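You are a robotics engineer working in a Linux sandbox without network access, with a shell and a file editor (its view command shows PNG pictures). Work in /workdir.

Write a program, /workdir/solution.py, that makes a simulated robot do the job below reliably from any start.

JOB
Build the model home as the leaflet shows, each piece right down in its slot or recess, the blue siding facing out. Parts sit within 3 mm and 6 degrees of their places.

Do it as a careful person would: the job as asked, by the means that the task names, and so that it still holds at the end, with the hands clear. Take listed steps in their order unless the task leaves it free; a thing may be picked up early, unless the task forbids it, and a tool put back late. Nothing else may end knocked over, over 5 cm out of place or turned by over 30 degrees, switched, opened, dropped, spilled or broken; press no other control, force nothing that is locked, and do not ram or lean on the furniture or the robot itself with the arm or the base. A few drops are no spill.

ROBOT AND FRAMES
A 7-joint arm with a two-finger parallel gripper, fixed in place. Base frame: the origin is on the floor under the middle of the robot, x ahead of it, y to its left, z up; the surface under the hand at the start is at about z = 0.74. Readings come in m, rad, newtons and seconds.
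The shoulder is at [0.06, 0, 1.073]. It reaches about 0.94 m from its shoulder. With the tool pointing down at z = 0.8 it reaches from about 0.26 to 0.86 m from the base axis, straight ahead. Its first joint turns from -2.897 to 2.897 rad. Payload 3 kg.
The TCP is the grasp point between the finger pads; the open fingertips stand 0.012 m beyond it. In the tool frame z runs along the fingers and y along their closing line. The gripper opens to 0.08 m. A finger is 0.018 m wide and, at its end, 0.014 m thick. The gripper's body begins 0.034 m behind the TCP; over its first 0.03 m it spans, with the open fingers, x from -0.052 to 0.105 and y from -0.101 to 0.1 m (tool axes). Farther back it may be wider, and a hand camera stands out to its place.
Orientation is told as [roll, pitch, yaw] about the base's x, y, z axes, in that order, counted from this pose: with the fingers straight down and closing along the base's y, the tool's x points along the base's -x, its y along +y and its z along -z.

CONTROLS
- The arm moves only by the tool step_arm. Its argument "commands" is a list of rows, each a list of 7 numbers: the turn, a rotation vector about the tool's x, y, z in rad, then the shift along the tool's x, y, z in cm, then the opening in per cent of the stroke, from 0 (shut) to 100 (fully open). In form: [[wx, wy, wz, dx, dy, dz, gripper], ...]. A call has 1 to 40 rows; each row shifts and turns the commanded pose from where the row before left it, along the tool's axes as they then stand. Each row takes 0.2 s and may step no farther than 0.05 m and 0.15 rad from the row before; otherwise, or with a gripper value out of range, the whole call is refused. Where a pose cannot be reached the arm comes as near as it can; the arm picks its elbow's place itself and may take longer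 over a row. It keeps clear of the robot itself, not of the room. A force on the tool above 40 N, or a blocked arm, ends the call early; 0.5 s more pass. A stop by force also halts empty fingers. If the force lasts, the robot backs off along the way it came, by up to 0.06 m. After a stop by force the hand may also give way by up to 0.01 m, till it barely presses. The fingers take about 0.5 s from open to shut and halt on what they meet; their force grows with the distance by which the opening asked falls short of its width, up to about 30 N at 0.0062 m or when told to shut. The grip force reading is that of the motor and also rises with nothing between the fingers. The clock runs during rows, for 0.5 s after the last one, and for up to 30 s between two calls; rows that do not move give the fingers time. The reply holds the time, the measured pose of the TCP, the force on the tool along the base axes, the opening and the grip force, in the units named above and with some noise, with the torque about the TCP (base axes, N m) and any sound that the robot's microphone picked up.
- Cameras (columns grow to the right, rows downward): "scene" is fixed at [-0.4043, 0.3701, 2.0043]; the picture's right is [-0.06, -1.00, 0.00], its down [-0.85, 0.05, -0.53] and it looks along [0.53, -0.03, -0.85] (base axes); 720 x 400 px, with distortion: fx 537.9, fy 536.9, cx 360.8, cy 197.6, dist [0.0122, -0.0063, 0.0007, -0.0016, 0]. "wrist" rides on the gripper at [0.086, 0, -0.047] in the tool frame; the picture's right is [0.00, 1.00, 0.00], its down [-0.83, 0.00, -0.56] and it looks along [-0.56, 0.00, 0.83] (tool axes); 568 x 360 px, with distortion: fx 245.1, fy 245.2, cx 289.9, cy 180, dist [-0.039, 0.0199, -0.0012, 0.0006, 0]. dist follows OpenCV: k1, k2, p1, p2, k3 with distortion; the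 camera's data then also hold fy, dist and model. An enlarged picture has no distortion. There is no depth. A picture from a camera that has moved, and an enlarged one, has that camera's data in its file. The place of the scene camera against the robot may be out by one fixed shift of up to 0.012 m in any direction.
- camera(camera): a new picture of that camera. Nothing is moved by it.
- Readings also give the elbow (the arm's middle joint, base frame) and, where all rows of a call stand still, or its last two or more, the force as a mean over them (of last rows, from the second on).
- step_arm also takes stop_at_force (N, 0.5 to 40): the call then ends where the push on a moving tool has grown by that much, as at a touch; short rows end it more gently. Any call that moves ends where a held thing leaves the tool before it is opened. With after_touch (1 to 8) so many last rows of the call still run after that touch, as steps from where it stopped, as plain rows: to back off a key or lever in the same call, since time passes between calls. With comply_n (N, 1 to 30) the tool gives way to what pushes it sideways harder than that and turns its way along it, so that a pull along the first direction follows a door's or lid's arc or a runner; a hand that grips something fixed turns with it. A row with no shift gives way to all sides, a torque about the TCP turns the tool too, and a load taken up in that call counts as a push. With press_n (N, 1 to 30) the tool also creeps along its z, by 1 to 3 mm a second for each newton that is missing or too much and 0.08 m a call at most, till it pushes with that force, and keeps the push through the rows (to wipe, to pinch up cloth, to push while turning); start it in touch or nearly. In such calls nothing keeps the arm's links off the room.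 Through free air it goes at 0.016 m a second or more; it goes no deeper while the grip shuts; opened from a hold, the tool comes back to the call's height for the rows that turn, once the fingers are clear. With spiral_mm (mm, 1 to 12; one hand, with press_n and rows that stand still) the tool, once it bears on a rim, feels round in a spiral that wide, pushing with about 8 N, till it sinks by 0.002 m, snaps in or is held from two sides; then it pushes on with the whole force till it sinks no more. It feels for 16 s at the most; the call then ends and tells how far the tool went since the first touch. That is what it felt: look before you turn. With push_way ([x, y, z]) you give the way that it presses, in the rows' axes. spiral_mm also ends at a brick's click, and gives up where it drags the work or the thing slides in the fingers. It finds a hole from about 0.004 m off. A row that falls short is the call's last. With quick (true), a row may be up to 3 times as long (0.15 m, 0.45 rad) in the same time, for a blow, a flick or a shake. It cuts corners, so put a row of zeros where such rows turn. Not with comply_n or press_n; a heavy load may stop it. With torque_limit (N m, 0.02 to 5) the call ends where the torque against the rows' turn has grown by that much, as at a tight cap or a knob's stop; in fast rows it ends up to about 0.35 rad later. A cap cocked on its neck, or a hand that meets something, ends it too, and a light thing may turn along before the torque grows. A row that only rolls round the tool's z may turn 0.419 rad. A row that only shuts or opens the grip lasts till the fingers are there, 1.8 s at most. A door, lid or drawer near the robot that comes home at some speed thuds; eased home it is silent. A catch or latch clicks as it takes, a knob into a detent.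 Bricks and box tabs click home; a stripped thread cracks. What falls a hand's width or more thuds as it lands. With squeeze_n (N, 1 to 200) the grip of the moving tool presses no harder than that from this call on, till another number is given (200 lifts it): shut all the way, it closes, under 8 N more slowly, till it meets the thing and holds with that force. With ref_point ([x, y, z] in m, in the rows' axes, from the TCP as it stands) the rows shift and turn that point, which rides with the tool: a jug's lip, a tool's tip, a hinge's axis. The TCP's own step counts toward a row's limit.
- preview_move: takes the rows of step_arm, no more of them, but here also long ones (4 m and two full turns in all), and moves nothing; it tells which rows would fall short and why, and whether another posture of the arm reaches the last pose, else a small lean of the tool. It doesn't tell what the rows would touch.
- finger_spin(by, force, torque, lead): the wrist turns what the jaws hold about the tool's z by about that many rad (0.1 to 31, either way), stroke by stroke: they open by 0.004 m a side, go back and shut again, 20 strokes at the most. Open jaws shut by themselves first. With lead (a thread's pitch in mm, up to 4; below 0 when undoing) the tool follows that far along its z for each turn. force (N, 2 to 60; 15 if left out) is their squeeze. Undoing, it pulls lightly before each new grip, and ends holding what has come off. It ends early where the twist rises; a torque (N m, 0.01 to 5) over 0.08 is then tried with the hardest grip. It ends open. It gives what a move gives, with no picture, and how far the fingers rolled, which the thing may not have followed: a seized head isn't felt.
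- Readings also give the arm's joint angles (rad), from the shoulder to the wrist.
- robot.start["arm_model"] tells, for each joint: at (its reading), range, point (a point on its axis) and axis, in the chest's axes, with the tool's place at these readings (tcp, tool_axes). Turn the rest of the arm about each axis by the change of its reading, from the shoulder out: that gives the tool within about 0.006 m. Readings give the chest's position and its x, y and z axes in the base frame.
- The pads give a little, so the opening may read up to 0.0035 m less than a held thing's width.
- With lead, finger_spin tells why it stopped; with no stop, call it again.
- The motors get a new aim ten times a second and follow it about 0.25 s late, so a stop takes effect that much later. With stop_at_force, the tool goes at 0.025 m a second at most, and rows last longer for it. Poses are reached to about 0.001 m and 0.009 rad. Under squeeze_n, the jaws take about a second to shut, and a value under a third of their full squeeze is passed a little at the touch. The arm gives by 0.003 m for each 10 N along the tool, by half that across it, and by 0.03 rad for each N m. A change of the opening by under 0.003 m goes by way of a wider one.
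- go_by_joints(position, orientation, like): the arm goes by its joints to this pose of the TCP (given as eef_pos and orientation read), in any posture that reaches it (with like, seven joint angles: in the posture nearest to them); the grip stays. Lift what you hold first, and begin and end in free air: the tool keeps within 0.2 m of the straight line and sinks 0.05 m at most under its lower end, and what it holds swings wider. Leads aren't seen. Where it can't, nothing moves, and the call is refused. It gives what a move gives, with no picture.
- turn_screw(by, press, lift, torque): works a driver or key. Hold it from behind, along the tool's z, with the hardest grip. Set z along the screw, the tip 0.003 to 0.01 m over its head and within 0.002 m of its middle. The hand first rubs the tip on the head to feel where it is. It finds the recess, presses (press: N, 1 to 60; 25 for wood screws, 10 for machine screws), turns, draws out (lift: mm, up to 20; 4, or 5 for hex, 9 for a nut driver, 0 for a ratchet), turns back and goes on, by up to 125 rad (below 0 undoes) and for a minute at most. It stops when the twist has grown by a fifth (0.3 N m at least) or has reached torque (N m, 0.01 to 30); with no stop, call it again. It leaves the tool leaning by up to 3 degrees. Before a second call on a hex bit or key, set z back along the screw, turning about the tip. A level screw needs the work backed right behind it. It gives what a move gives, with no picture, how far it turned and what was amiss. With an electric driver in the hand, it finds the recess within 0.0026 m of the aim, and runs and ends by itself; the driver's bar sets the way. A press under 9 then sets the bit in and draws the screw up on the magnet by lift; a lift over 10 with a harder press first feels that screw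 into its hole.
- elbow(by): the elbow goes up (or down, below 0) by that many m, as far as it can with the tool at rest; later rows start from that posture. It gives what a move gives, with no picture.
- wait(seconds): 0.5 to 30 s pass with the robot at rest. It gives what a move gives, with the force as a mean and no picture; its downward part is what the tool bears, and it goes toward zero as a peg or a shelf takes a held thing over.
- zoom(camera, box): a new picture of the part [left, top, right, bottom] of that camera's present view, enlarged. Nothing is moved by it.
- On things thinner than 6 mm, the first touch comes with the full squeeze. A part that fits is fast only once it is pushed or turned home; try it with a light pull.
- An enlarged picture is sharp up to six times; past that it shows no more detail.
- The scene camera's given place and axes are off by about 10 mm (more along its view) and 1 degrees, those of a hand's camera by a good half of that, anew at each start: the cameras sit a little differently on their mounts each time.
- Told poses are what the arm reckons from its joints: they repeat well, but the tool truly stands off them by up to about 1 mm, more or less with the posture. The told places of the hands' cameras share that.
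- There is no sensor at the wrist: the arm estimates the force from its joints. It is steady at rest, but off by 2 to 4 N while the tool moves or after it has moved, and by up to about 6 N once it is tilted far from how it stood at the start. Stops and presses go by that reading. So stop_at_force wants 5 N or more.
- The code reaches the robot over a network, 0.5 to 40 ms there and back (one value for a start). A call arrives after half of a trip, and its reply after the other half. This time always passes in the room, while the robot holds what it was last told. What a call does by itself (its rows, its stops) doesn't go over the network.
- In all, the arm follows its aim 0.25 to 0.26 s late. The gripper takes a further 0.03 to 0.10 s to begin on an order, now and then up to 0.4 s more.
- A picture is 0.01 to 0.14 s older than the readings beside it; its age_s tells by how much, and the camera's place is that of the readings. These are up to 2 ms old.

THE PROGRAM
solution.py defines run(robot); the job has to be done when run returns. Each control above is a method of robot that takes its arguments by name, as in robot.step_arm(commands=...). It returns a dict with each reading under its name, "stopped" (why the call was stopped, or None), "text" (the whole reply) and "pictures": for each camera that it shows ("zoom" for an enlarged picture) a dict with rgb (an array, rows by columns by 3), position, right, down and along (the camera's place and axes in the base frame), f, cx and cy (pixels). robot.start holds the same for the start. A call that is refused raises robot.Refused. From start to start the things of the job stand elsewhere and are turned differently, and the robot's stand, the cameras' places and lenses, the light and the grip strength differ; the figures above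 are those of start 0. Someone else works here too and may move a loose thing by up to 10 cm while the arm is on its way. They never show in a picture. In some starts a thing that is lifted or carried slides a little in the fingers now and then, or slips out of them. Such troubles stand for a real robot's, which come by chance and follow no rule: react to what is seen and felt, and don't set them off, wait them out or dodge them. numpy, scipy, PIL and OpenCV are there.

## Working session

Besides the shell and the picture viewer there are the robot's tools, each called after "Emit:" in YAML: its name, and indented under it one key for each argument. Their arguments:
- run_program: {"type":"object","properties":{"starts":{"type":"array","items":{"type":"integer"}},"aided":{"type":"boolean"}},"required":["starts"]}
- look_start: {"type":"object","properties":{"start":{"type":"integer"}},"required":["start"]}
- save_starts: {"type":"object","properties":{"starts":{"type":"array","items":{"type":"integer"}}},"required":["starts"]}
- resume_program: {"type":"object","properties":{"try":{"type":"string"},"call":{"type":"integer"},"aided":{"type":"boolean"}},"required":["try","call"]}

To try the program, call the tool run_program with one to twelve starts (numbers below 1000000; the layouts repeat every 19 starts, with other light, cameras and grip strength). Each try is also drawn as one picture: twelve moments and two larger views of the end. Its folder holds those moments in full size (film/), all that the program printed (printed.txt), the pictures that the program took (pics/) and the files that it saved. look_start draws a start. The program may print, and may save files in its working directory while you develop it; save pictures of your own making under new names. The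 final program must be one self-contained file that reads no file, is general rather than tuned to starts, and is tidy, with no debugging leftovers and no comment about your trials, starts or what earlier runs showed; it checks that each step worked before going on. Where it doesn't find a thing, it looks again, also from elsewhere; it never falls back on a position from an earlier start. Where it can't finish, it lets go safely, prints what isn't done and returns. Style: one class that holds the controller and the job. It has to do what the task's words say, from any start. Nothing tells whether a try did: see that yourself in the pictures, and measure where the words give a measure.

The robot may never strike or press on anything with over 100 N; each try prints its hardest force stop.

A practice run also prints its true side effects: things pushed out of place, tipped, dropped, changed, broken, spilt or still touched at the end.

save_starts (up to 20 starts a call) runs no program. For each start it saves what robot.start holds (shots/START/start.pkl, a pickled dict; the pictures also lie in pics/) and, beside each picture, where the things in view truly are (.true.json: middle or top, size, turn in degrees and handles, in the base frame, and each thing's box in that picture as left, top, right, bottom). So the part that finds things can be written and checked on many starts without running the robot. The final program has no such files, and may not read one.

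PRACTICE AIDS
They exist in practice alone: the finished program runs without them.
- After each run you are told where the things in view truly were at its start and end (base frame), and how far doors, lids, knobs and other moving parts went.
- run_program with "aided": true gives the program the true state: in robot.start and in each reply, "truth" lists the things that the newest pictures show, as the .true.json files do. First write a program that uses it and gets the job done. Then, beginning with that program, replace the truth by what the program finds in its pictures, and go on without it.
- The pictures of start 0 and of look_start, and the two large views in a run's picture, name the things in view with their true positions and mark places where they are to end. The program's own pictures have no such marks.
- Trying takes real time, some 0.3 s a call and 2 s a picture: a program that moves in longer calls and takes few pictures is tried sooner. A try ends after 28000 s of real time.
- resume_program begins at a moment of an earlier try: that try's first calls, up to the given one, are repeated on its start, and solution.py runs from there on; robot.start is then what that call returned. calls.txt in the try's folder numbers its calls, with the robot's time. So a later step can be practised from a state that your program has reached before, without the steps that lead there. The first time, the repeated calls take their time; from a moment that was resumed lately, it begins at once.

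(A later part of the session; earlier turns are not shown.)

```bash
cd /workdir; ls; wc -l dev/src/*.py; cat dev/mk.sh; cat dev/hooks.py; cat dev/ed.py
```

```text
dev
pics
runs
shots
solution.py
start0
  264 dev/src/10_geometry.py
  206 dev/src/20_kit.py
  409 dev/src/30_vision.py
   76 dev/src/40_arm.py
  905 dev/src/50_builder.py
 1860 total
cd /workdir; cat dev/src/[0-8]*.py > solution.py
if [ "$1" != final ]; then cat dev/hooks.py >> solution.py; fi
python3 -m py_compile solution.py && wc -l solution.py; rm -rf __pycache__


# ======== development hooks ========
import pickle, time, traceback, resource
np.set_printoptions(suppress=True, linewidth=200, precision=1)
STRESS = 0
DROP = (0.3, 0.4)
class Spy:
    def __init__(s, robot, out):
        s.robot, s.out, s.start, s.Refused, s.n, s.truth, s.t = robot, out, robot.start, robot.Refused, 0, None, 0
    def __getattr__(s, name):
        def call(**k):
            s.n += 1
            try: r = getattr(s.robot, name)(**k)
            except s.Refused as e:
                s.out.write(f'   #{s.n} {name} REFUSED {e}\n'); raise
            s.truth = r.get('truth', s.truth); s.t = r.get('time', s.t)
            if (r.get('stopped') and 'as much as was asked' not in r['text']) or 'sound' in r.get('text', '') or 'heard' in r.get('text', '') or k.get('spiral_mm'):
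                extra = [l[:200] for l in r['text'].split('\n') if l.split(':')[0] not in ('time','eef_pos','orientation','torque','finger_force','joint angles','elbow','chest position','chest axes','truth') and 'joints allow' not in l]
                s.out.write(f'   #{s.n} {name} {extra}\n')
            return r
        return call
class Dev(Builder):
    def note(s, kind, piece, pose, views, info):
        spy = s.robot; name = 'model ' + (piece.name if piece else 'plot'); body = piece.body if piece else PLOT
        line = f'#{spy.n} t{spy.t:.0f} {kind} {name[6:]} {info}'
        mid = apply(pose, body.middle)
        if views and spy.truth:
            T = [t for t in spy.truth if t['name'] == name]
            if T:
                t = min(T, key=lambda t: np.linalg.norm(1000 * np.array(t['centre']) - mid))
                line += f" vs truth {mid - 1000 * np.array(t['centre'])} yaw {np.degrees(wrap(np.arctan2(pose[1,0],pose[0,0]) - np.radians(t['yaw']))):.1f} tilt {t['tilt']}"
        if kind == 'held':
            d = step_to(s.grip, inverse(views[0].tool) @ pose, s.pads()); line += f' by {d[:3]} {(1e3 * d[3:]).round()}'
        if kind == 'inspect': line += f' off {(inverse(s.plot) @ pose - piece.home)[:3, 3]} {(1e3 * turn_of(inverse(s.plot @ piece.home) @ pose)).round()}'
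        if kind == 'plot': line += f' moved {(pose - s.plot)[:3, 3]} {(1e3 * turn_of(pose @ inverse(s.plot))).round()}'
        if kind in ('entry', 'down', 'spiral', 'end'):
            d = step_to(s.plot @ piece.home, pose, s.tool @ s.pads()); line += f' off {d[:3]} {(1e3 * d[3:]).round()}'
        spy.out.write(line + '\n'); spy.out.flush()
        s.log.append(dict(n=spy.n, kind=kind, name=name[6:], step=piece and piece.step, pose=pose, info=info, truth=spy.truth if views else None, plot=s.plot, rack=s.rack, grip=s.grip, tool=s.tool, aim=s.aim,
            held=s.held and s.held.name, placed=[p.step for p in s.pieces if p.placed], poses=[p.pose for p in s.pieces],
            things=[(p.name, s.plot @ p.home if p.placed else p.pose, p is piece) for p in s.pieces if p is not s.held], views=[v.id for v in views]))
    inject, skipped = np.zeros(2), 0
    def over(s, place, rise, shift=(0, 0)): return super().over(place, rise, np.add(shift, s.inject))
    def insert(s, place, depth, aside, take_aim):
        if STRESS:
            rng = np.random.default_rng(int(abs(s.plot[0, 3]) * 100) + s.robot.n); a = rng.uniform(0, 2 * np.pi)
            s.inject = STRESS * np.array([np.cos(a), np.sin(a) * (0.5 if s.held.name in WALLS else 1)])
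            s.robot.out.write(f'#{s.robot.n} t0 inject {s.held.name} {s.inject}\n')
        try: super().insert(place, depth, aside, take_aim)
        finally: s.inject = np.zeros(2)
    was_dropped, pending, began = (), None, 0
    def let_fall(s):
        s.pending = None; s.robot.out.write(f'#{s.robot.n} t{s.robot.t:.0f} DROP {s.held.name} z {(s.tool @ s.grip)[2, 3] - TABLE:.0f} in plot {(inverse(s.plot) @ s.tool)[:2, 3]}\n')
        s.set_fingers(s.held_width + 14); s.set_fingers(0)
        raise Setback('dropped by the hook')
    def hop(s, joints):
        if s.pending and s.pending.random() < 0.6:
            super().hop(s.joints + s.pending.uniform(0.05, 1) * (joints - s.joints)); s.let_fall()
        return super().hop(joints)
    def travel(s, goal):
        p = s.held
        if DROP and p and p.step not in s.was_dropped:
            seed = int(abs(s.plot[0, 3]) * 1000); s.was_dropped += (p.step,); rng = np.random.default_rng(seed + p.step)
            if rng.random() < DROP[p.name in WALLS]: s.pending = rng
        super().travel(goal)
        if s.pending: s.let_fall()
    def recover(s):
        if s.robot.t > 4000: raise RuntimeError('too long')
        if s.robot.t > s.began + 420 and not s.held: raise Impasse('given up by the hook')
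        super().recover()
    def photograph(s, box):
        v = super().photograph(box); v.id = len(s.views)
        s.views.append(Record(id=v.id, n=s.robot.n, truth=s.robot.truth, focal=v.focal, width=v.width, centre=v.centre, reported=v.reported, reading=v.reading,
            png=cv2.imencode('.jpg', v.rgb[..., ::-1], [1, 96, cv2.IMWRITE_JPEG_SAMPLING_FACTOR, cv2.IMWRITE_JPEG_SAMPLING_FACTOR_444])[1]))
        return v
    def dump(s):
        keep = lambda v: {k: x for k, x in vars(s.place_camera(v)).items() if k != 'screens'}
        pickle.dump(dict(log=s.log, views=[keep(v) for v in s.views], mount=s.mount, told_mount=s.told_mount, bias=s.bias, plot=s.plot, white=s.white,
            leaflet=s.leaflet and (vars(s.leaflet[0]), s.leaflet[1]), charts=(s.table_top, s.table_room)), open('log.pkl', 'wb'))
    def persist(s, step, piece):
        s.began = s.robot.t
        try: super().persist(step, piece)
        except Impasse as e:
            if not DROP or s.held: raise
            print(f'SKIPPED {piece.name}: {e}'); s.skipped += 1; piece.trail = []
            if s.skipped > 1: raise
        finally: s.dump()
def run(robot):
    out = open('notes.txt', 'w'); spy = Spy(robot, out); b = Dev(spy); pickle.dump({k: v for k, v in robot.start.items()}, open('start.pkl', 'wb')); b.log, b.views = [], []; t0 = time.time()
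    import builtins
    def say(*a): out.write(f'#{spy.n} >>> ' + ' '.join(map(str, a)) + '\n'); said.append(a[0]); (said.count(a[0]) < 2 and 'hook' not in a[0] or 'SKIP' in a[0]) and builtins.print(*a)
    said = []
    globals()['print'] = say
    try: b.build(); b.retire()
    except (Impasse, Setback) as e: say(f'Stopped: {e}'); b.retire()
    except Exception: say(traceback.format_exc()[-700:])
    finally:
        out.write(f'real {time.time() - t0:.0f}s cpu {time.process_time():.0f}s rss {resource.getrusage(0).ru_maxrss // 1024} sim {spy.t:.0f}s calls {spy.n} pics {len(b.views)} mount {b.mount[:3, 3]} {1e3 * turn_of(b.mount)}\n'); out.close()
        b.dump()
def sub(f,a,b,n=1):
    s=open(f).read(); assert s.count(a)>=1,(f,a); open(f,'w').write(s.replace(a,b) if n==0 else s.replace(a,b,n))
def cut(f,a,b,new):
    s=open(f).read(); i=s.index(a); j=s.index(b,i) if b else len(s); open(f,'w').write(s[:i]+new+s[j:])
G='/workdir/dev/src/10_geometry.py';V='/workdir/dev/src/30_vision.py';B='/workdir/dev/src/50_builder.py';K='/workdir/dev/src/20_kit.py';A='/workdir/dev/src/40_arm.py';H='/workdir/dev/hooks.py'
```

```bash
cd /workdir; cat dev/src/10_geometry.py dev/src/20_kit.py
```

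```text
"""Builds the model home with a seven-joint arm and its wrist camera.

Every piece is described as a few convex solids. The same solids are matched against the pictures,
hide what lies behind them and keep the hand clear. Lengths are in mm, angles in rad, and a pose
is a 4 x 4 matrix in the robot's base frame.
"""
import functools
import itertools
from types import SimpleNamespace as Record

import cv2
import numpy as np
from scipy.ndimage import gaussian_filter1d
from scipy.optimize import least_squares
from scipy.spatial import ConvexHull
from scipy.spatial.transform import Rotation

TABLE = 740.0
SHOULDER = np.array([60.0, 0.0, 1073.0])
UP = np.array([0.0, 0.0, 1.0])


def best_of(choices):
    """The choice whose first item, its merit, is the highest."""
    return max(choices, key=lambda choice: choice[0])


# ---------------------------------------------------------------- poses

def twist(shift=(0, 0, 0), turn=(0, 0, 0)):
    """The pose with this origin, turned by this rotation vector."""
    pose = np.eye(4)
    pose[:3, :3] = cv2.Rodrigues(np.array(turn, float))[0]
    pose[:3, 3] = shift
    return pose


def at(x=0.0, y=0.0, z=0.0, yaw=0.0):
    return twist((x, y, z), (0, 0, yaw))


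def inverse(pose):
    result = np.eye(4)
    result[:3, :3] = pose[:3, :3].T
    result[:3, 3] = -pose[:3, 3] @ pose[:3, :3]
    return result


def apply(pose, points):
    return np.asarray(points, float) @ pose[:3, :3].T + pose[:3, 3]


def turn_of(pose):
    return Rotation.from_matrix(pose[:3, :3]).as_rotvec()


def nudged(pose, frame, step):
    """The pose after a shift and a turn (six numbers) along and about the axes of a frame."""
    return frame @ twist(step[:3], step[3:]) @ inverse(frame) @ pose


def step_to(pose, goal, frame):
    """The shift and turn in a frame that nudge a pose to a goal."""
    change = inverse(frame) @ goal @ inverse(pose) @ frame
    return np.r_[change[:3, 3], turn_of(change)]


def yaw_of(pose):
    return np.arctan2(pose[1, 0], pose[0, 0])


def standing(pose, level=TABLE):
    """The pose set upright at a height."""
    return at(*pose[:2, 3], level, yaw_of(pose))


def swivelled(pose, point, turn):
    """The pose turned about a point by a rotation vector."""
    return nudged(pose, at(*point), (0, 0, 0, *turn))


def apart(points, first, second):
    """How far the points move at most from one pose to another."""
    return np.linalg.norm(apply(first, points) - apply(second, points), axis=-1).max()


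def unit(vectors):
    return vectors / (np.linalg.norm(vectors, axis=-1, keepdims=True) + 1e-12)


def wrap(angle):
    return (angle + np.pi) % (2 * np.pi) - np.pi


def heading(point):
    return np.arctan2(point[1] - SHOULDER[1], point[0] - SHOULDER[0])


def polar(radius, angle, z):
    return np.array([SHOULDER[0] + radius * np.cos(angle), radius * np.sin(angle), z])


def hand_pose(point, yaw, tilt=0.0):
    """Fingers down, the camera looking along the yaw; a positive tilt raises its view."""
    return at(*point, yaw) @ twist(turn=(0, np.pi - tilt, 0))


def yaw_of_hand(tool):
    return np.arctan2(-tool[0, 1], tool[1, 1])


def lattice(reach, step, axes=2):
    """Evenly spaced shifts around zero, within the reach along the first few axes."""
    ticks = step * np.arange(-round(reach / step), round(reach / step) + 1)
    return np.array(list(itertools.product(*[ticks] * axes, *[[0.0]] * (3 - axes))))


# ---------------------------------------------------------------- solids and shapes

def loft(first, second, colour):
    """The convex solid between two rings of corners."""
    first, second = np.array(first, float), np.array(second, float)
    count = len(first)
    middle = (first.mean(0) + second.mean(0)) / 2
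    faces, edges = [first, second], []
    for i in range(count):
        j = (i + 1) % count
        faces.append(np.array([first[i], first[j], second[j], second[i]]))
        edges += [(first[i], first[j], 0, 2 + i), (second[i], second[j], 1, 2 + i),
                  (first[j], second[j], 2 + i, 2 + j)]
    normals = unit(np.array([np.cross(f[1] - f[0], f[2] - f[0]) for f in faces]))
    normals *= np.sign([n @ (f[0] - middle) for n, f in zip(normals, faces)])[:, None]
    planes = np.array([[*n, -n @ f[0]] for n, f in zip(normals, faces)])
    return Record(faces=faces, edges=edges, planes=planes, colour=colour)


def oblong(x0, x1, y0, y1, z):
    return [(x0, y0, z), (x1, y0, z), (x1, y1, z), (x0, y1, z)]


def box(x0, x1, y0, y1, z0, z1, colour=None):
    return loft(oblong(x0, x1, y0, y1, z0), oblong(x0, x1, y0, y1, z1), colour)


def cone(r0, z0, r1, z1, colour=None):
    ring = [(np.cos(a), np.sin(a)) for a in np.arange(16) * np.pi / 8]
    return loft([(r0 * c, r0 * s, z0) for c, s in ring], [(r1 * c, r1 * s, z1) for c, s in ring], colour)


def patch(x, y, length, width, z, colour):
    """A flat mark on a level face, such as the mouth of a slot."""
    return box(x - length / 2, x + length / 2, y - width / 2, y + width / 2, z, z + 0.02, colour)


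def gaps(planes, points):
    """For each point and solid, how far the point lies outside it (below zero: inside)."""
    return (planes[..., :3] @ points.T + planes[..., 3:]).max(1).T


def spread(count):
    return ((np.arange(count) + 0.5) / count)[:, None]


def face_points(face, step):
    if len(face) != 4:
        return (face + face.mean(0)) / 2
    a, b, c, d = face
    u, v = (spread(max(1, round(np.linalg.norm(corner - a) / step))) for corner in (b, d))
    return ((a + (b - a) * u)[None] * (1 - v[:, None]) + (d + (c - d) * u)[None] * v[:, None]).reshape(-1, 3)


def shape(solids, step):
    """Joins solids and samples what can be seen of them: points on edges and on faces."""
    most = max(len(s.planes) for s in solids)
    planes = np.array([np.resize(s.planes, (most, 4)) for s in solids])
    colours = np.array([list(COLOURS).index(s.colour) if s.colour else -1 for s in solids])

    def inside(points):
        gap = gaps(planes, points)
        return np.where(gap.min(1) < 0, gap.argmin(1), -1)

    edges, skin = [], []
    for solid, colour in zip(solids, colours):
        for start, end, i, j in solid.edges:
            points = start + (end - start) * spread(max(1, round(np.linalg.norm(end - start) / step)))
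            way, a, b = unit(end - start), solid.planes[i, :3], solid.planes[j, :3]
            keep, kind = np.zeros(len(points), bool), np.zeros(len(points))
            for one, other in ((a, b), (b, a)):
                inward = unit((one @ other) * one - other)
                bare = inside(points + 0.3 * inward + 0.1 * one) < 0
                level, above = (inside(points - 0.3 * inward + lift * one) for lift in (-0.1, 0.1))
                beside = np.where(above >= 0, above, level)
                differs = (beside >= 0) & (colours[beside] != colour)
                keep |= bare & (differs | (above >= 0) | (level < 0))
                kind = np.maximum(kind, bare * np.where(differs, 2, beside >= 0))
            edges += [[*p, *way, *a, *b, k, colour] for p, k in zip(points[keep], kind[keep])]
        for face, plane in zip(solid.faces, solid.planes):
            points = face_points(face, 1.6 * step)
            skin += [[*p, *plane[:3], colour] for p in points[inside(points + 0.01 * plane[:3]) < 0]]
    edges, skin = np.array(edges), np.array(skin)
    edges = edges[np.sort(np.unique(np.round(edges[:, :3] + 0.07), axis=0, return_index=True)[1])]
    corners = np.concatenate([face for s in solids for face in s.faces[:2]])
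    low, high = corners.min(0), corners.max(0)
    return Record(
        solids=solids, planes=planes, corners=corners, low=low, high=high, middle=(low + high) / 2,
        radius=np.linalg.norm(high - low) / 2, hull=np.concatenate([corners, edges[:, :3], skin[:, :3]]),
        edge=edges[:, :3], way=edges[:, 3:6], sides=edges[:, 6:12].reshape(-1, 2, 3),
        joint=edges[:, 12] == 1, border=edges[:, 12] == 2, edge_colour=edges[:, 13].astype(int),
        skin=skin[:, :3], normal=skin[:, 3:6], skin_colour=skin[:, 6].astype(int))


def thinned(body, most):
    """The same shape with fewer points on it."""
    result = Record(**vars(body))
    for names in (('edge', 'way', 'sides', 'joint', 'border', 'edge_colour'), ('skin', 'normal', 'skin_colour')):
        stride = len(getattr(body, names[0])) // most + 1
        for name in names:
            setattr(result, name, getattr(body, name)[::stride])
    return result


def foot(body):
    """The corners that a body stands on."""
    return body.corners[body.corners[:, 2] < 0.1]


def lowered(body, pose):
    """The pose raised or lowered till the body's lowest corner is at the height of zero."""
    return at(z=-apply(pose, body.corners)[:, 2].min()) @ pose


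def moved(solids, pose):
    return [loft(apply(pose, s.faces[0]), apply(pose, s.faces[1]), s.colour) for s in solids]


def hidden(body, pose, eye, points):
    """Which points the body hides from the eye."""
    back = inverse(pose)
    origin = apply(back, eye)
    rays = apply(back, points) - origin
    length = np.linalg.norm(rays, axis=1)
    toward = body.middle - origin
    along = np.clip(rays @ toward / length ** 2, 0, 1)
    result = np.linalg.norm(rays * along[:, None] - toward, axis=1) < body.radius
    if result.any():
        slope = body.planes[..., :3] @ rays[result].T + 1e-9
        crossing = -(body.planes[..., :3] @ origin + body.planes[..., 3])[..., None] / slope
        enter = np.where(slope < 0, crossing, 0).max(1)
        leave = np.where(slope > 0, crossing, np.inf).min(1)
        result[result] = ((enter < leave) & (enter < 1 - 0.25 / length[result])).any(0)
    return result


def clearance(points, obstacles, limit=60.0):
    """How near the points come to any of the (shape, pose) pairs, up to a limit."""
    least = limit
    for body, pose in obstacles:
        local = apply(inverse(pose), points)
        local = local[((local > body.low - least) & (local < body.high + least)).all(1)]
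        if len(local):
            least = min(least, gaps(body.planes, local).min())
    return least


# ---------------------------------------------------------------- the kit and the hand

# Log red / green, log blue / green and log brightness, all against the table, then their spreads.
COLOURS = dict(
    white=(0.055, -0.05, 0.22, 0.045, 0.045, 0.17), grey=(0.01, 0.01, -0.06, 0.05, 0.05, 0.3),
    cream=(0.1, -0.13, 0.0, 0.06, 0.08, 0.5), water=(-0.21, 0.1, -0.05, 0.08, 0.07, 0.35),
    slate=(-0.04, 0.08, -0.35, 0.035, 0.035, 0.22), blue=(-0.18, 0.13, -0.3, 0.09, 0.07, 0.45),
    teal=(-0.72, 0.05, -0.4, 0.16, 0.07, 0.45), green=(-0.38, -0.53, -0.6, 0.13, 0.11, 0.45),
    orange=(0.57, -0.49, -0.45, 0.11, 0.1, 0.45), wood=(0.3, -0.31, -0.4, 0.065, 0.075, 0.45),
    floor=(0.17, -0.23, -0.05, 0.045, 0.055, 0.25), beech=(0.2, -0.2, -0.47, 0.07, 0.08, 0.3),
    brown=(0.17, -0.15, -0.8, 0.08, 0.11, 0.45), clay=(0.46, -0.16, -0.9, 0.13, 0.08, 0.35),
    worktop=(0.13, -0.12, -0.55, 0.08, 0.1, 0.45), dark=(0.14, -0.13, -1.3, 0.12, 0.13, 0.55))

FLOOR, LAWN, RACK_TOP, RACK_FLOOR = 28.0, 16.0, 17.0, 7.0
TAB, WALL_HEIGHT = 10.0, 66.0
QUARTER = np.pi / 2


def wall(length, tab, outside):
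    """A wall on its tab; the face toward -y has the given colour."""
    halves = ((-3, 0, outside), (0, 3, 'cream')) if outside != 'cream' else ((-3, 3, 'cream'),)
    return shape([box(-length / 2, length / 2, y0, y1, TAB, WALL_HEIGHT, colour) for y0, y1, colour in halves]
                 + [box(-tab / 2, tab / 2, -3, 3, 0, TAB)], 5 if length > 200 else 4)


SHAPES = {
    'sofa': shape([box(-23, 23, -10, 10, 0, 13.6, 'orange'), box(-23, 23, 4.1, 10, 13.6, 23.7, 'orange'),
                   box(-23, -18.3, -10, 4.1, 13.6, 18.8, 'orange'), box(18.3, 23, -10, 4.1, 13.6, 18.8, 'orange')], 2.5),
    'kitchen counter': shape([box(-33, 33, -8.2, 8.2, 0, 21.2, 'white'), box(-33, 33, -8.2, 8.2, 21.2, 24.1, 'worktop'),
                              box(-33, 33, 5.7, 8.2, 24.1, 32, 'worktop'), box(-9.2, 9.2, -8.2, 3.6, 24.1, 24.3, 'white')], 3),
    'bed': shape([box(-16, 16, -23, 23, 0, 16.3, 'teal'), box(-16, 16, 20, 23, 16.3, 26.3, 'brown'),
                  box(2.5, 13.5, 11.2, 18.8, 16.3, 19.2, 'white'), box(-13.5, -2.5, 11.2, 18.8, 16.3, 19.2, 'white')], 2.5),
    'bathtub': shape([box(-10, -6.9, -19, 19, 0, 19.4, 'white'), box(6.9, 10, -19, 19, 0, 19.4, 'white'),
                      box(-6.9, 6.9, -19, -15.9, 0, 19.4, 'white'), box(-6.9, 6.9, 15.9, 19, 0, 19.4, 'white'),
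                      box(-6.9, 6.9, -15.9, 15.9, 0, 11, 'water')], 2.2),
    'porch': shape([box(-32, 32, -14, 14, 0, 18.3, 'wood'), box(29, 32, -14, 14, 18.3, 36.1, 'white'),
                    box(-32, -29, -14, 14, 18.3, 36.1, 'white')], 3),
    'steps': shape([box(-14, 14, -8, 8, 0, 10.8, 'wood'), box(-14, 14, 0, 8, 10.8, 15.9, 'wood')], 2),
    'tree': shape([cone(10, 0, 10, 20, 'clay'), cone(3.5, 20, 10.7, 29.7, 'green'),
                   cone(10.7, 29.7, 8.1, 43.6, 'green'), cone(8.1, 43.6, 2, 58.2, 'green')], 2.5),
    'roof': shape([loft(*[[(x, -68, 6), (x, 68, 6), (x, 68, 9), (x, 0, 34), (x, -68, 9)] for x in (-69, 69)], 'slate'),
                   box(-50, 50, -6, 6, 31, 45, 'slate'), box(-58, 58, -53, 53, 0, 6)], 5),
    'partition': wall(107, 60, 'cream'),
    'end wall': wall(107, 80, 'blue'),
    'window wall': wall(280, 220, 'blue'),
    'door wall': wall(280, 240, 'blue'),
}

PLOT = shape(
    [box(-158.2, 158.2, -95.4, 95.4, 0, LAWN, 'green'), box(-145, 145, -40, 90, LAWN, FLOOR, 'floor')]
    + [patch(*mouth, FLOOR, 'dark') for mouth in (
        (0, 82, 220.4, 6.3), (0, -32, 240.4, 6.3), (-137, 25, 6.3, 80.4), (137, 25, 6.3, 80.4),
        (13, 25, 6.3, 60.4), (75, 25, 6.3, 60.4))]
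    + [patch(*mouth, FLOOR, 'grey') for mouth in (
        (-90, 66, 67, 17), (-22, 61, 47, 21), (44, 53, 21, 39), (106, 51, 33, 47))]
    + [patch(*mouth, LAWN, 'brown') for mouth in (
        (-45, -56.5, 65, 29), (-45, -82, 29, 17), (-125, -72, 21, 21), (75, -72, 21, 21))], 5)

RACK = shape([box(-145, 145, -85, 85, 0, RACK_TOP, 'beech')], 8)
IN_RACK = [(name, at(x, y, RACK_FLOOR)) for name, x, y in (
    ('door wall', 0, -63), ('window wall', 0, -21), ('partition', -75.3, 21), ('partition', 75.3, 21),
    ('end wall', -75.3, 63), ('end wall', 75.3, 63))]

# The leaflet's order: each piece with its place on the plot, and where a wall comes down clear of its neighbours.
BUILD = [
    ('sofa', at(-22, 61, FLOOR - 4), (0, 0)), ('kitchen counter', at(-90, 66, FLOOR - 4), (0, 0)),
    ('bed', at(106, 51, FLOOR - 4), (0, 0)), ('bathtub', at(44, 53, FLOOR - 4), (0, 0)),
    ('partition', at(13, 25, FLOOR - 10, QUARTER), (6, 0)), ('partition', at(75, 25, FLOOR - 10, QUARTER), (-6, 0)),
    ('window wall', at(0, 82, FLOOR - 10, np.pi), (0, 6)),
    ('end wall', at(-137, 25, FLOOR - 10, -QUARTER), (-6, -4)), ('end wall', at(137, 25, FLOOR - 10, QUARTER), (6, -4)),
    ('door wall', at(0, -32, FLOOR - 10), (0, -6)),
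    ('roof', at(75, 25, FLOOR + 50), (0, 0)),
    ('porch', at(-45, -56.5, LAWN - 6), (0, 0)), ('steps', at(-45, -82, LAWN - 6), (0, 0)),
    ('tree', at(-125, -72, LAWN - 6), (0, 0)), ('tree', at(75, -72, LAWN - 6), (0, 0))]

# How many like turns about the vertical a piece has, and how deep it goes into its place.
LIKE_TURNS = {'bathtub': 2, 'porch': 2, 'roof': 2, 'partition': 2, 'tree': 12}
DEPTHS = {'sofa': 4, 'kitchen counter': 4, 'bed': 4, 'bathtub': 4, 'partition': 10, 'window wall': 10,
          'end wall': 10, 'door wall': 10, 'roof': 6, 'porch': 6, 'steps': 6, 'tree': 6}

# Ways to hold a piece: the hand's yaw on it, the width there, the fingertips' height, shifts along the pads.
WALL_HOLDS = [(0, 6, 46, (0, -12, 12, -16, 16))]
HOLDS = {
    'sofa': [(0, 20, 7, (0,)), (QUARTER, 46, 7, (0,))], 'kitchen counter': [(0, 16.4, 10, (0,)), (QUARTER, 66, 10, (0,))],
    'bed': [(QUARTER, 32, 7, (0,)), (0, 46, 7, (0,))], 'bathtub': [(QUARTER, 20, 7, (0,)), (0, 38, 7, (0,))],
    'partition': WALL_HOLDS, 'window wall': WALL_HOLDS, 'end wall': WALL_HOLDS, 'door wall': WALL_HOLDS,
    'roof': [(0, 12, 35, (0, -15, 15))], 'porch': [(QUARTER, 64, tip, (0, -4)) for tip in (12, 20)] + [(0, 28, 6, (0,))],
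    'steps': [(QUARTER, 28, 7.5, (0, -2, -4)), (0, 16, 3.5, (0,))],
    'tree': [(QUARTER + turn, 21.4, tip, (0,)) for turn in (0, -0.4, 0.4) for tip in (16, 23)]}

WALLS = {name for name, _ in IN_RACK}
SMALL = set(SHAPES) - WALLS - {'roof'}

TABLE_TOP = (shape([box(-2000, 2000, -2000, 2000, -200, 0)], 2000), at(z=TABLE))
LEAFLET_WIDTH, LEAFLET_HEIGHT, LEAFLET_LEAN = 420, 265, 0.57

# In the tool frame: the palm, the motor box, the camera and the stalk that carries it.
PALM = shape([loft(oblong(-19, 19, -101, 101, -34), oblong(-32, 32, -101, 101, -100), None),
              box(-53, -19, -17, 17, -85, -37), box(68, 106, -17, 17, -75, -34), box(19, 68, -17, 17, -85, -50),
              cone(46, -100, 46, -150)], 5)
PALM_ALONE = shape(PALM.solids[:2], 50)


def is_fixture(thing):
    return thing[0] is PLOT or thing[0] is RACK


def assembled(base, parts, step):
    """One shape of a base and the (shape, pose) pairs that stand on it."""
    return shape(base.solids + [solid for body, pose in parts for solid in moved(body.solids, pose)], step)


@functools.lru_cache(maxsize=None)
def fingers(opening, margin=0):
    """Both fingers at an opening in whole mm, grown by a margin on all sides but the inner one."""
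    solids = []
    for side in (-1, 1):
        tip, root = (oblong(-half - margin, half + margin, side * opening / 2, side * (opening / 2 + thick + margin), z)
                     for half, thick, z in ((9, 14, 12 + margin), (11, 27, -34)))
        solids.append(loft(tip, root, None))
    return shape(solids, 3)


def hold_at(pose, width, spare, cost, give=0.0):
    """A tool pose on a piece, with the piece's width there, which may give by so much, and how much it is shunned."""
    return Record(pose=pose, width=width, opening=min(width + spare, 80), cost=cost, give=give)


@functools.lru_cache(maxsize=None)
def holds(name):
    """The holds by which a piece can be put in its place."""
    result = []
    tilts = (0, 0.17, -0.17, 0.35, -0.35, 0.5, -0.5, 0.65, -0.65, 0.78, -0.78)
    for (yaw, width, tip, shifts), side, tilt in itertools.product(HOLDS[name], (0, np.pi), tilts):
        for shift in shifts:
            height = tip + 5 * np.cos(tilt) + 9 * abs(np.sin(tilt))
            pose = at(yaw=yaw) @ hand_pose((shift, 0, height), side, tilt) @ at(z=-7)
            if clearance(apply(pose, PALM.hull), [(SHAPES[name], np.eye(4))], 4) >= 4:
                result.append(hold_at(pose, width, 10, 9 * abs(tilt) + 0.08 * abs(shift) + 0.03 * width))
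    return result


def lying_holds(body, pose, tilts=(0, 0.25, -0.25, 0.5, -0.5)):
    """Holds on a small piece that has fallen over, across each of its level axes."""
    result, middle, ground = [], apply(pose, body.middle), apply(pose, body.corners)[:, 2].min()
    for axis, side, tilt, back in itertools.product(range(3), (QUARTER, -QUARTER), tilts, (6, 10, 14, 18)):
        tool = hand_pose(middle, np.arctan2(pose[1, axis], pose[0, axis]) + side, tilt) @ at(z=-back)
        width, tips = (body.high - body.low)[axis], apply(tool, fingers(0).corners)[:, 2].min()
        if abs(pose[2, axis]) < 0.5 and tips > ground + 1.5 and clearance(apply(tool, PALM.hull), [(body, pose)], 4) >= 4:
            cost = 9 * abs(tilt) + 0.4 * back + 5 * (axis == 2) + 15 * abs(pose[2, axis])
            result.append(hold_at(inverse(pose) @ tool, width, 22, cost))
    return result


def edge_holds(name):
    """Holds on a wall that lies flat: by its top edge and its tab, with the fingertips nearly down to its underside."""
    result = []
    for flat, side, tilt, shift in itertools.product(resting_poses(name)[1:], (0, np.pi), (-0.2, -0.35, -0.5, 0.2, 0.35, 0.5), (-22, 0, 22)):
        tool = hand_pose((0, 0, 0), side, tilt)
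        tips = apply(tool, fingers(0).corners)
        lowest = tips[tips[:, 2].argmin()]
        result.append(hold_at(inverse(flat) @ at(shift - lowest[0], 0, 1.2 - lowest[2]) @ tool, WALL_HEIGHT, 14, 6 * abs(tilt)))
    return result


def askew(hold, body, turn):
    """A hold turned about the piece's middle. It takes the piece by two edges, or turns it as the fingers shut."""
    pose = swivelled(hold.pose, body.middle, turn)
    x, y, z = apply(inverse(pose), body.hull).T
    width = np.ptp(y[(abs(x) < 11) & (z < 13)])
    return hold_at(pose, width, np.ptp(y) + 10 - width, hold.cost + 20 * np.linalg.norm(turn), width - hold.width)


@functools.lru_cache(maxsize=None)
def resting_poses(name):
    """How a piece can rest about the origin: upright first, then on each side that it may fall on."""
    body, result = SHAPES[name], [np.eye(4)]
    facets = ConvexHull(body.corners).equations
    for way in ((0, 1, 0), (0, -1, 0), (1, 0, 0), (-1, 0, 0), (0, 0, 1))[:5 * (name in SMALL) + 2 * (name in WALLS)]:
        normal = facets[np.argmax(facets[:, :3] @ way / -(facets @ (*body.middle, 1))), :3]
        turn = unit(np.cross(UP, normal) + (1e-6, 0, 0)) * np.arccos(np.clip(-normal[2], -1, 1))
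        result.append(lowered(body, twist(turn=turn) @ at(*-body.middle)))
    return result


def on_end(name, length):
    """The ways to stand a wall on one of its ends in a slot of some length."""
    ends = [lowered(SHAPES[name], twist(turn=(0, way * QUARTER, 0)) @ at(z=-(TAB + WALL_HEIGHT) / 2)) for way in (-1, 1)]
    return [at(x, yaw=yaw) @ end for x in ((-70, 0, 70) if length > 200 else (0,)) for yaw in (0, np.pi) for end in ends]


@functools.lru_cache(maxsize=None)
def tipping(name, side):
    """How to tip a lying piece toward upright: a hold from a low slant, and the leaning pose to let it go in."""
    body, lying, ways = SHAPES[name], resting_poses(name)[side], []
    for hold, dip in itertools.product(lying_holds(body, lying, (-0.7, -0.76, -0.82)), (0.4, 0.46, 0.52, 0.58)):
        tool = lying @ hold.pose
        leaning = lowered(body, hand_pose(tool[:3, 3], yaw_of_hand(tool), dip) @ inverse(hold.pose))
        palm, tips = (min(apply(pose @ hold.pose, part.corners)[:, 2].min() for pose in (lying, leaning))
                      for part in (PALM, fingers(0)))
        if leaning[2, 2] > lying[2, 2] + 0.6 and palm > 4.5 and tips > 1.5:
            turned = np.linalg.norm(turn_of(leaning @ inverse(lying)))
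            ways.append((30 * turned + 0.1 * hold.width - hold.cost, hold, leaning))
    return best_of(ways)[1:]
```

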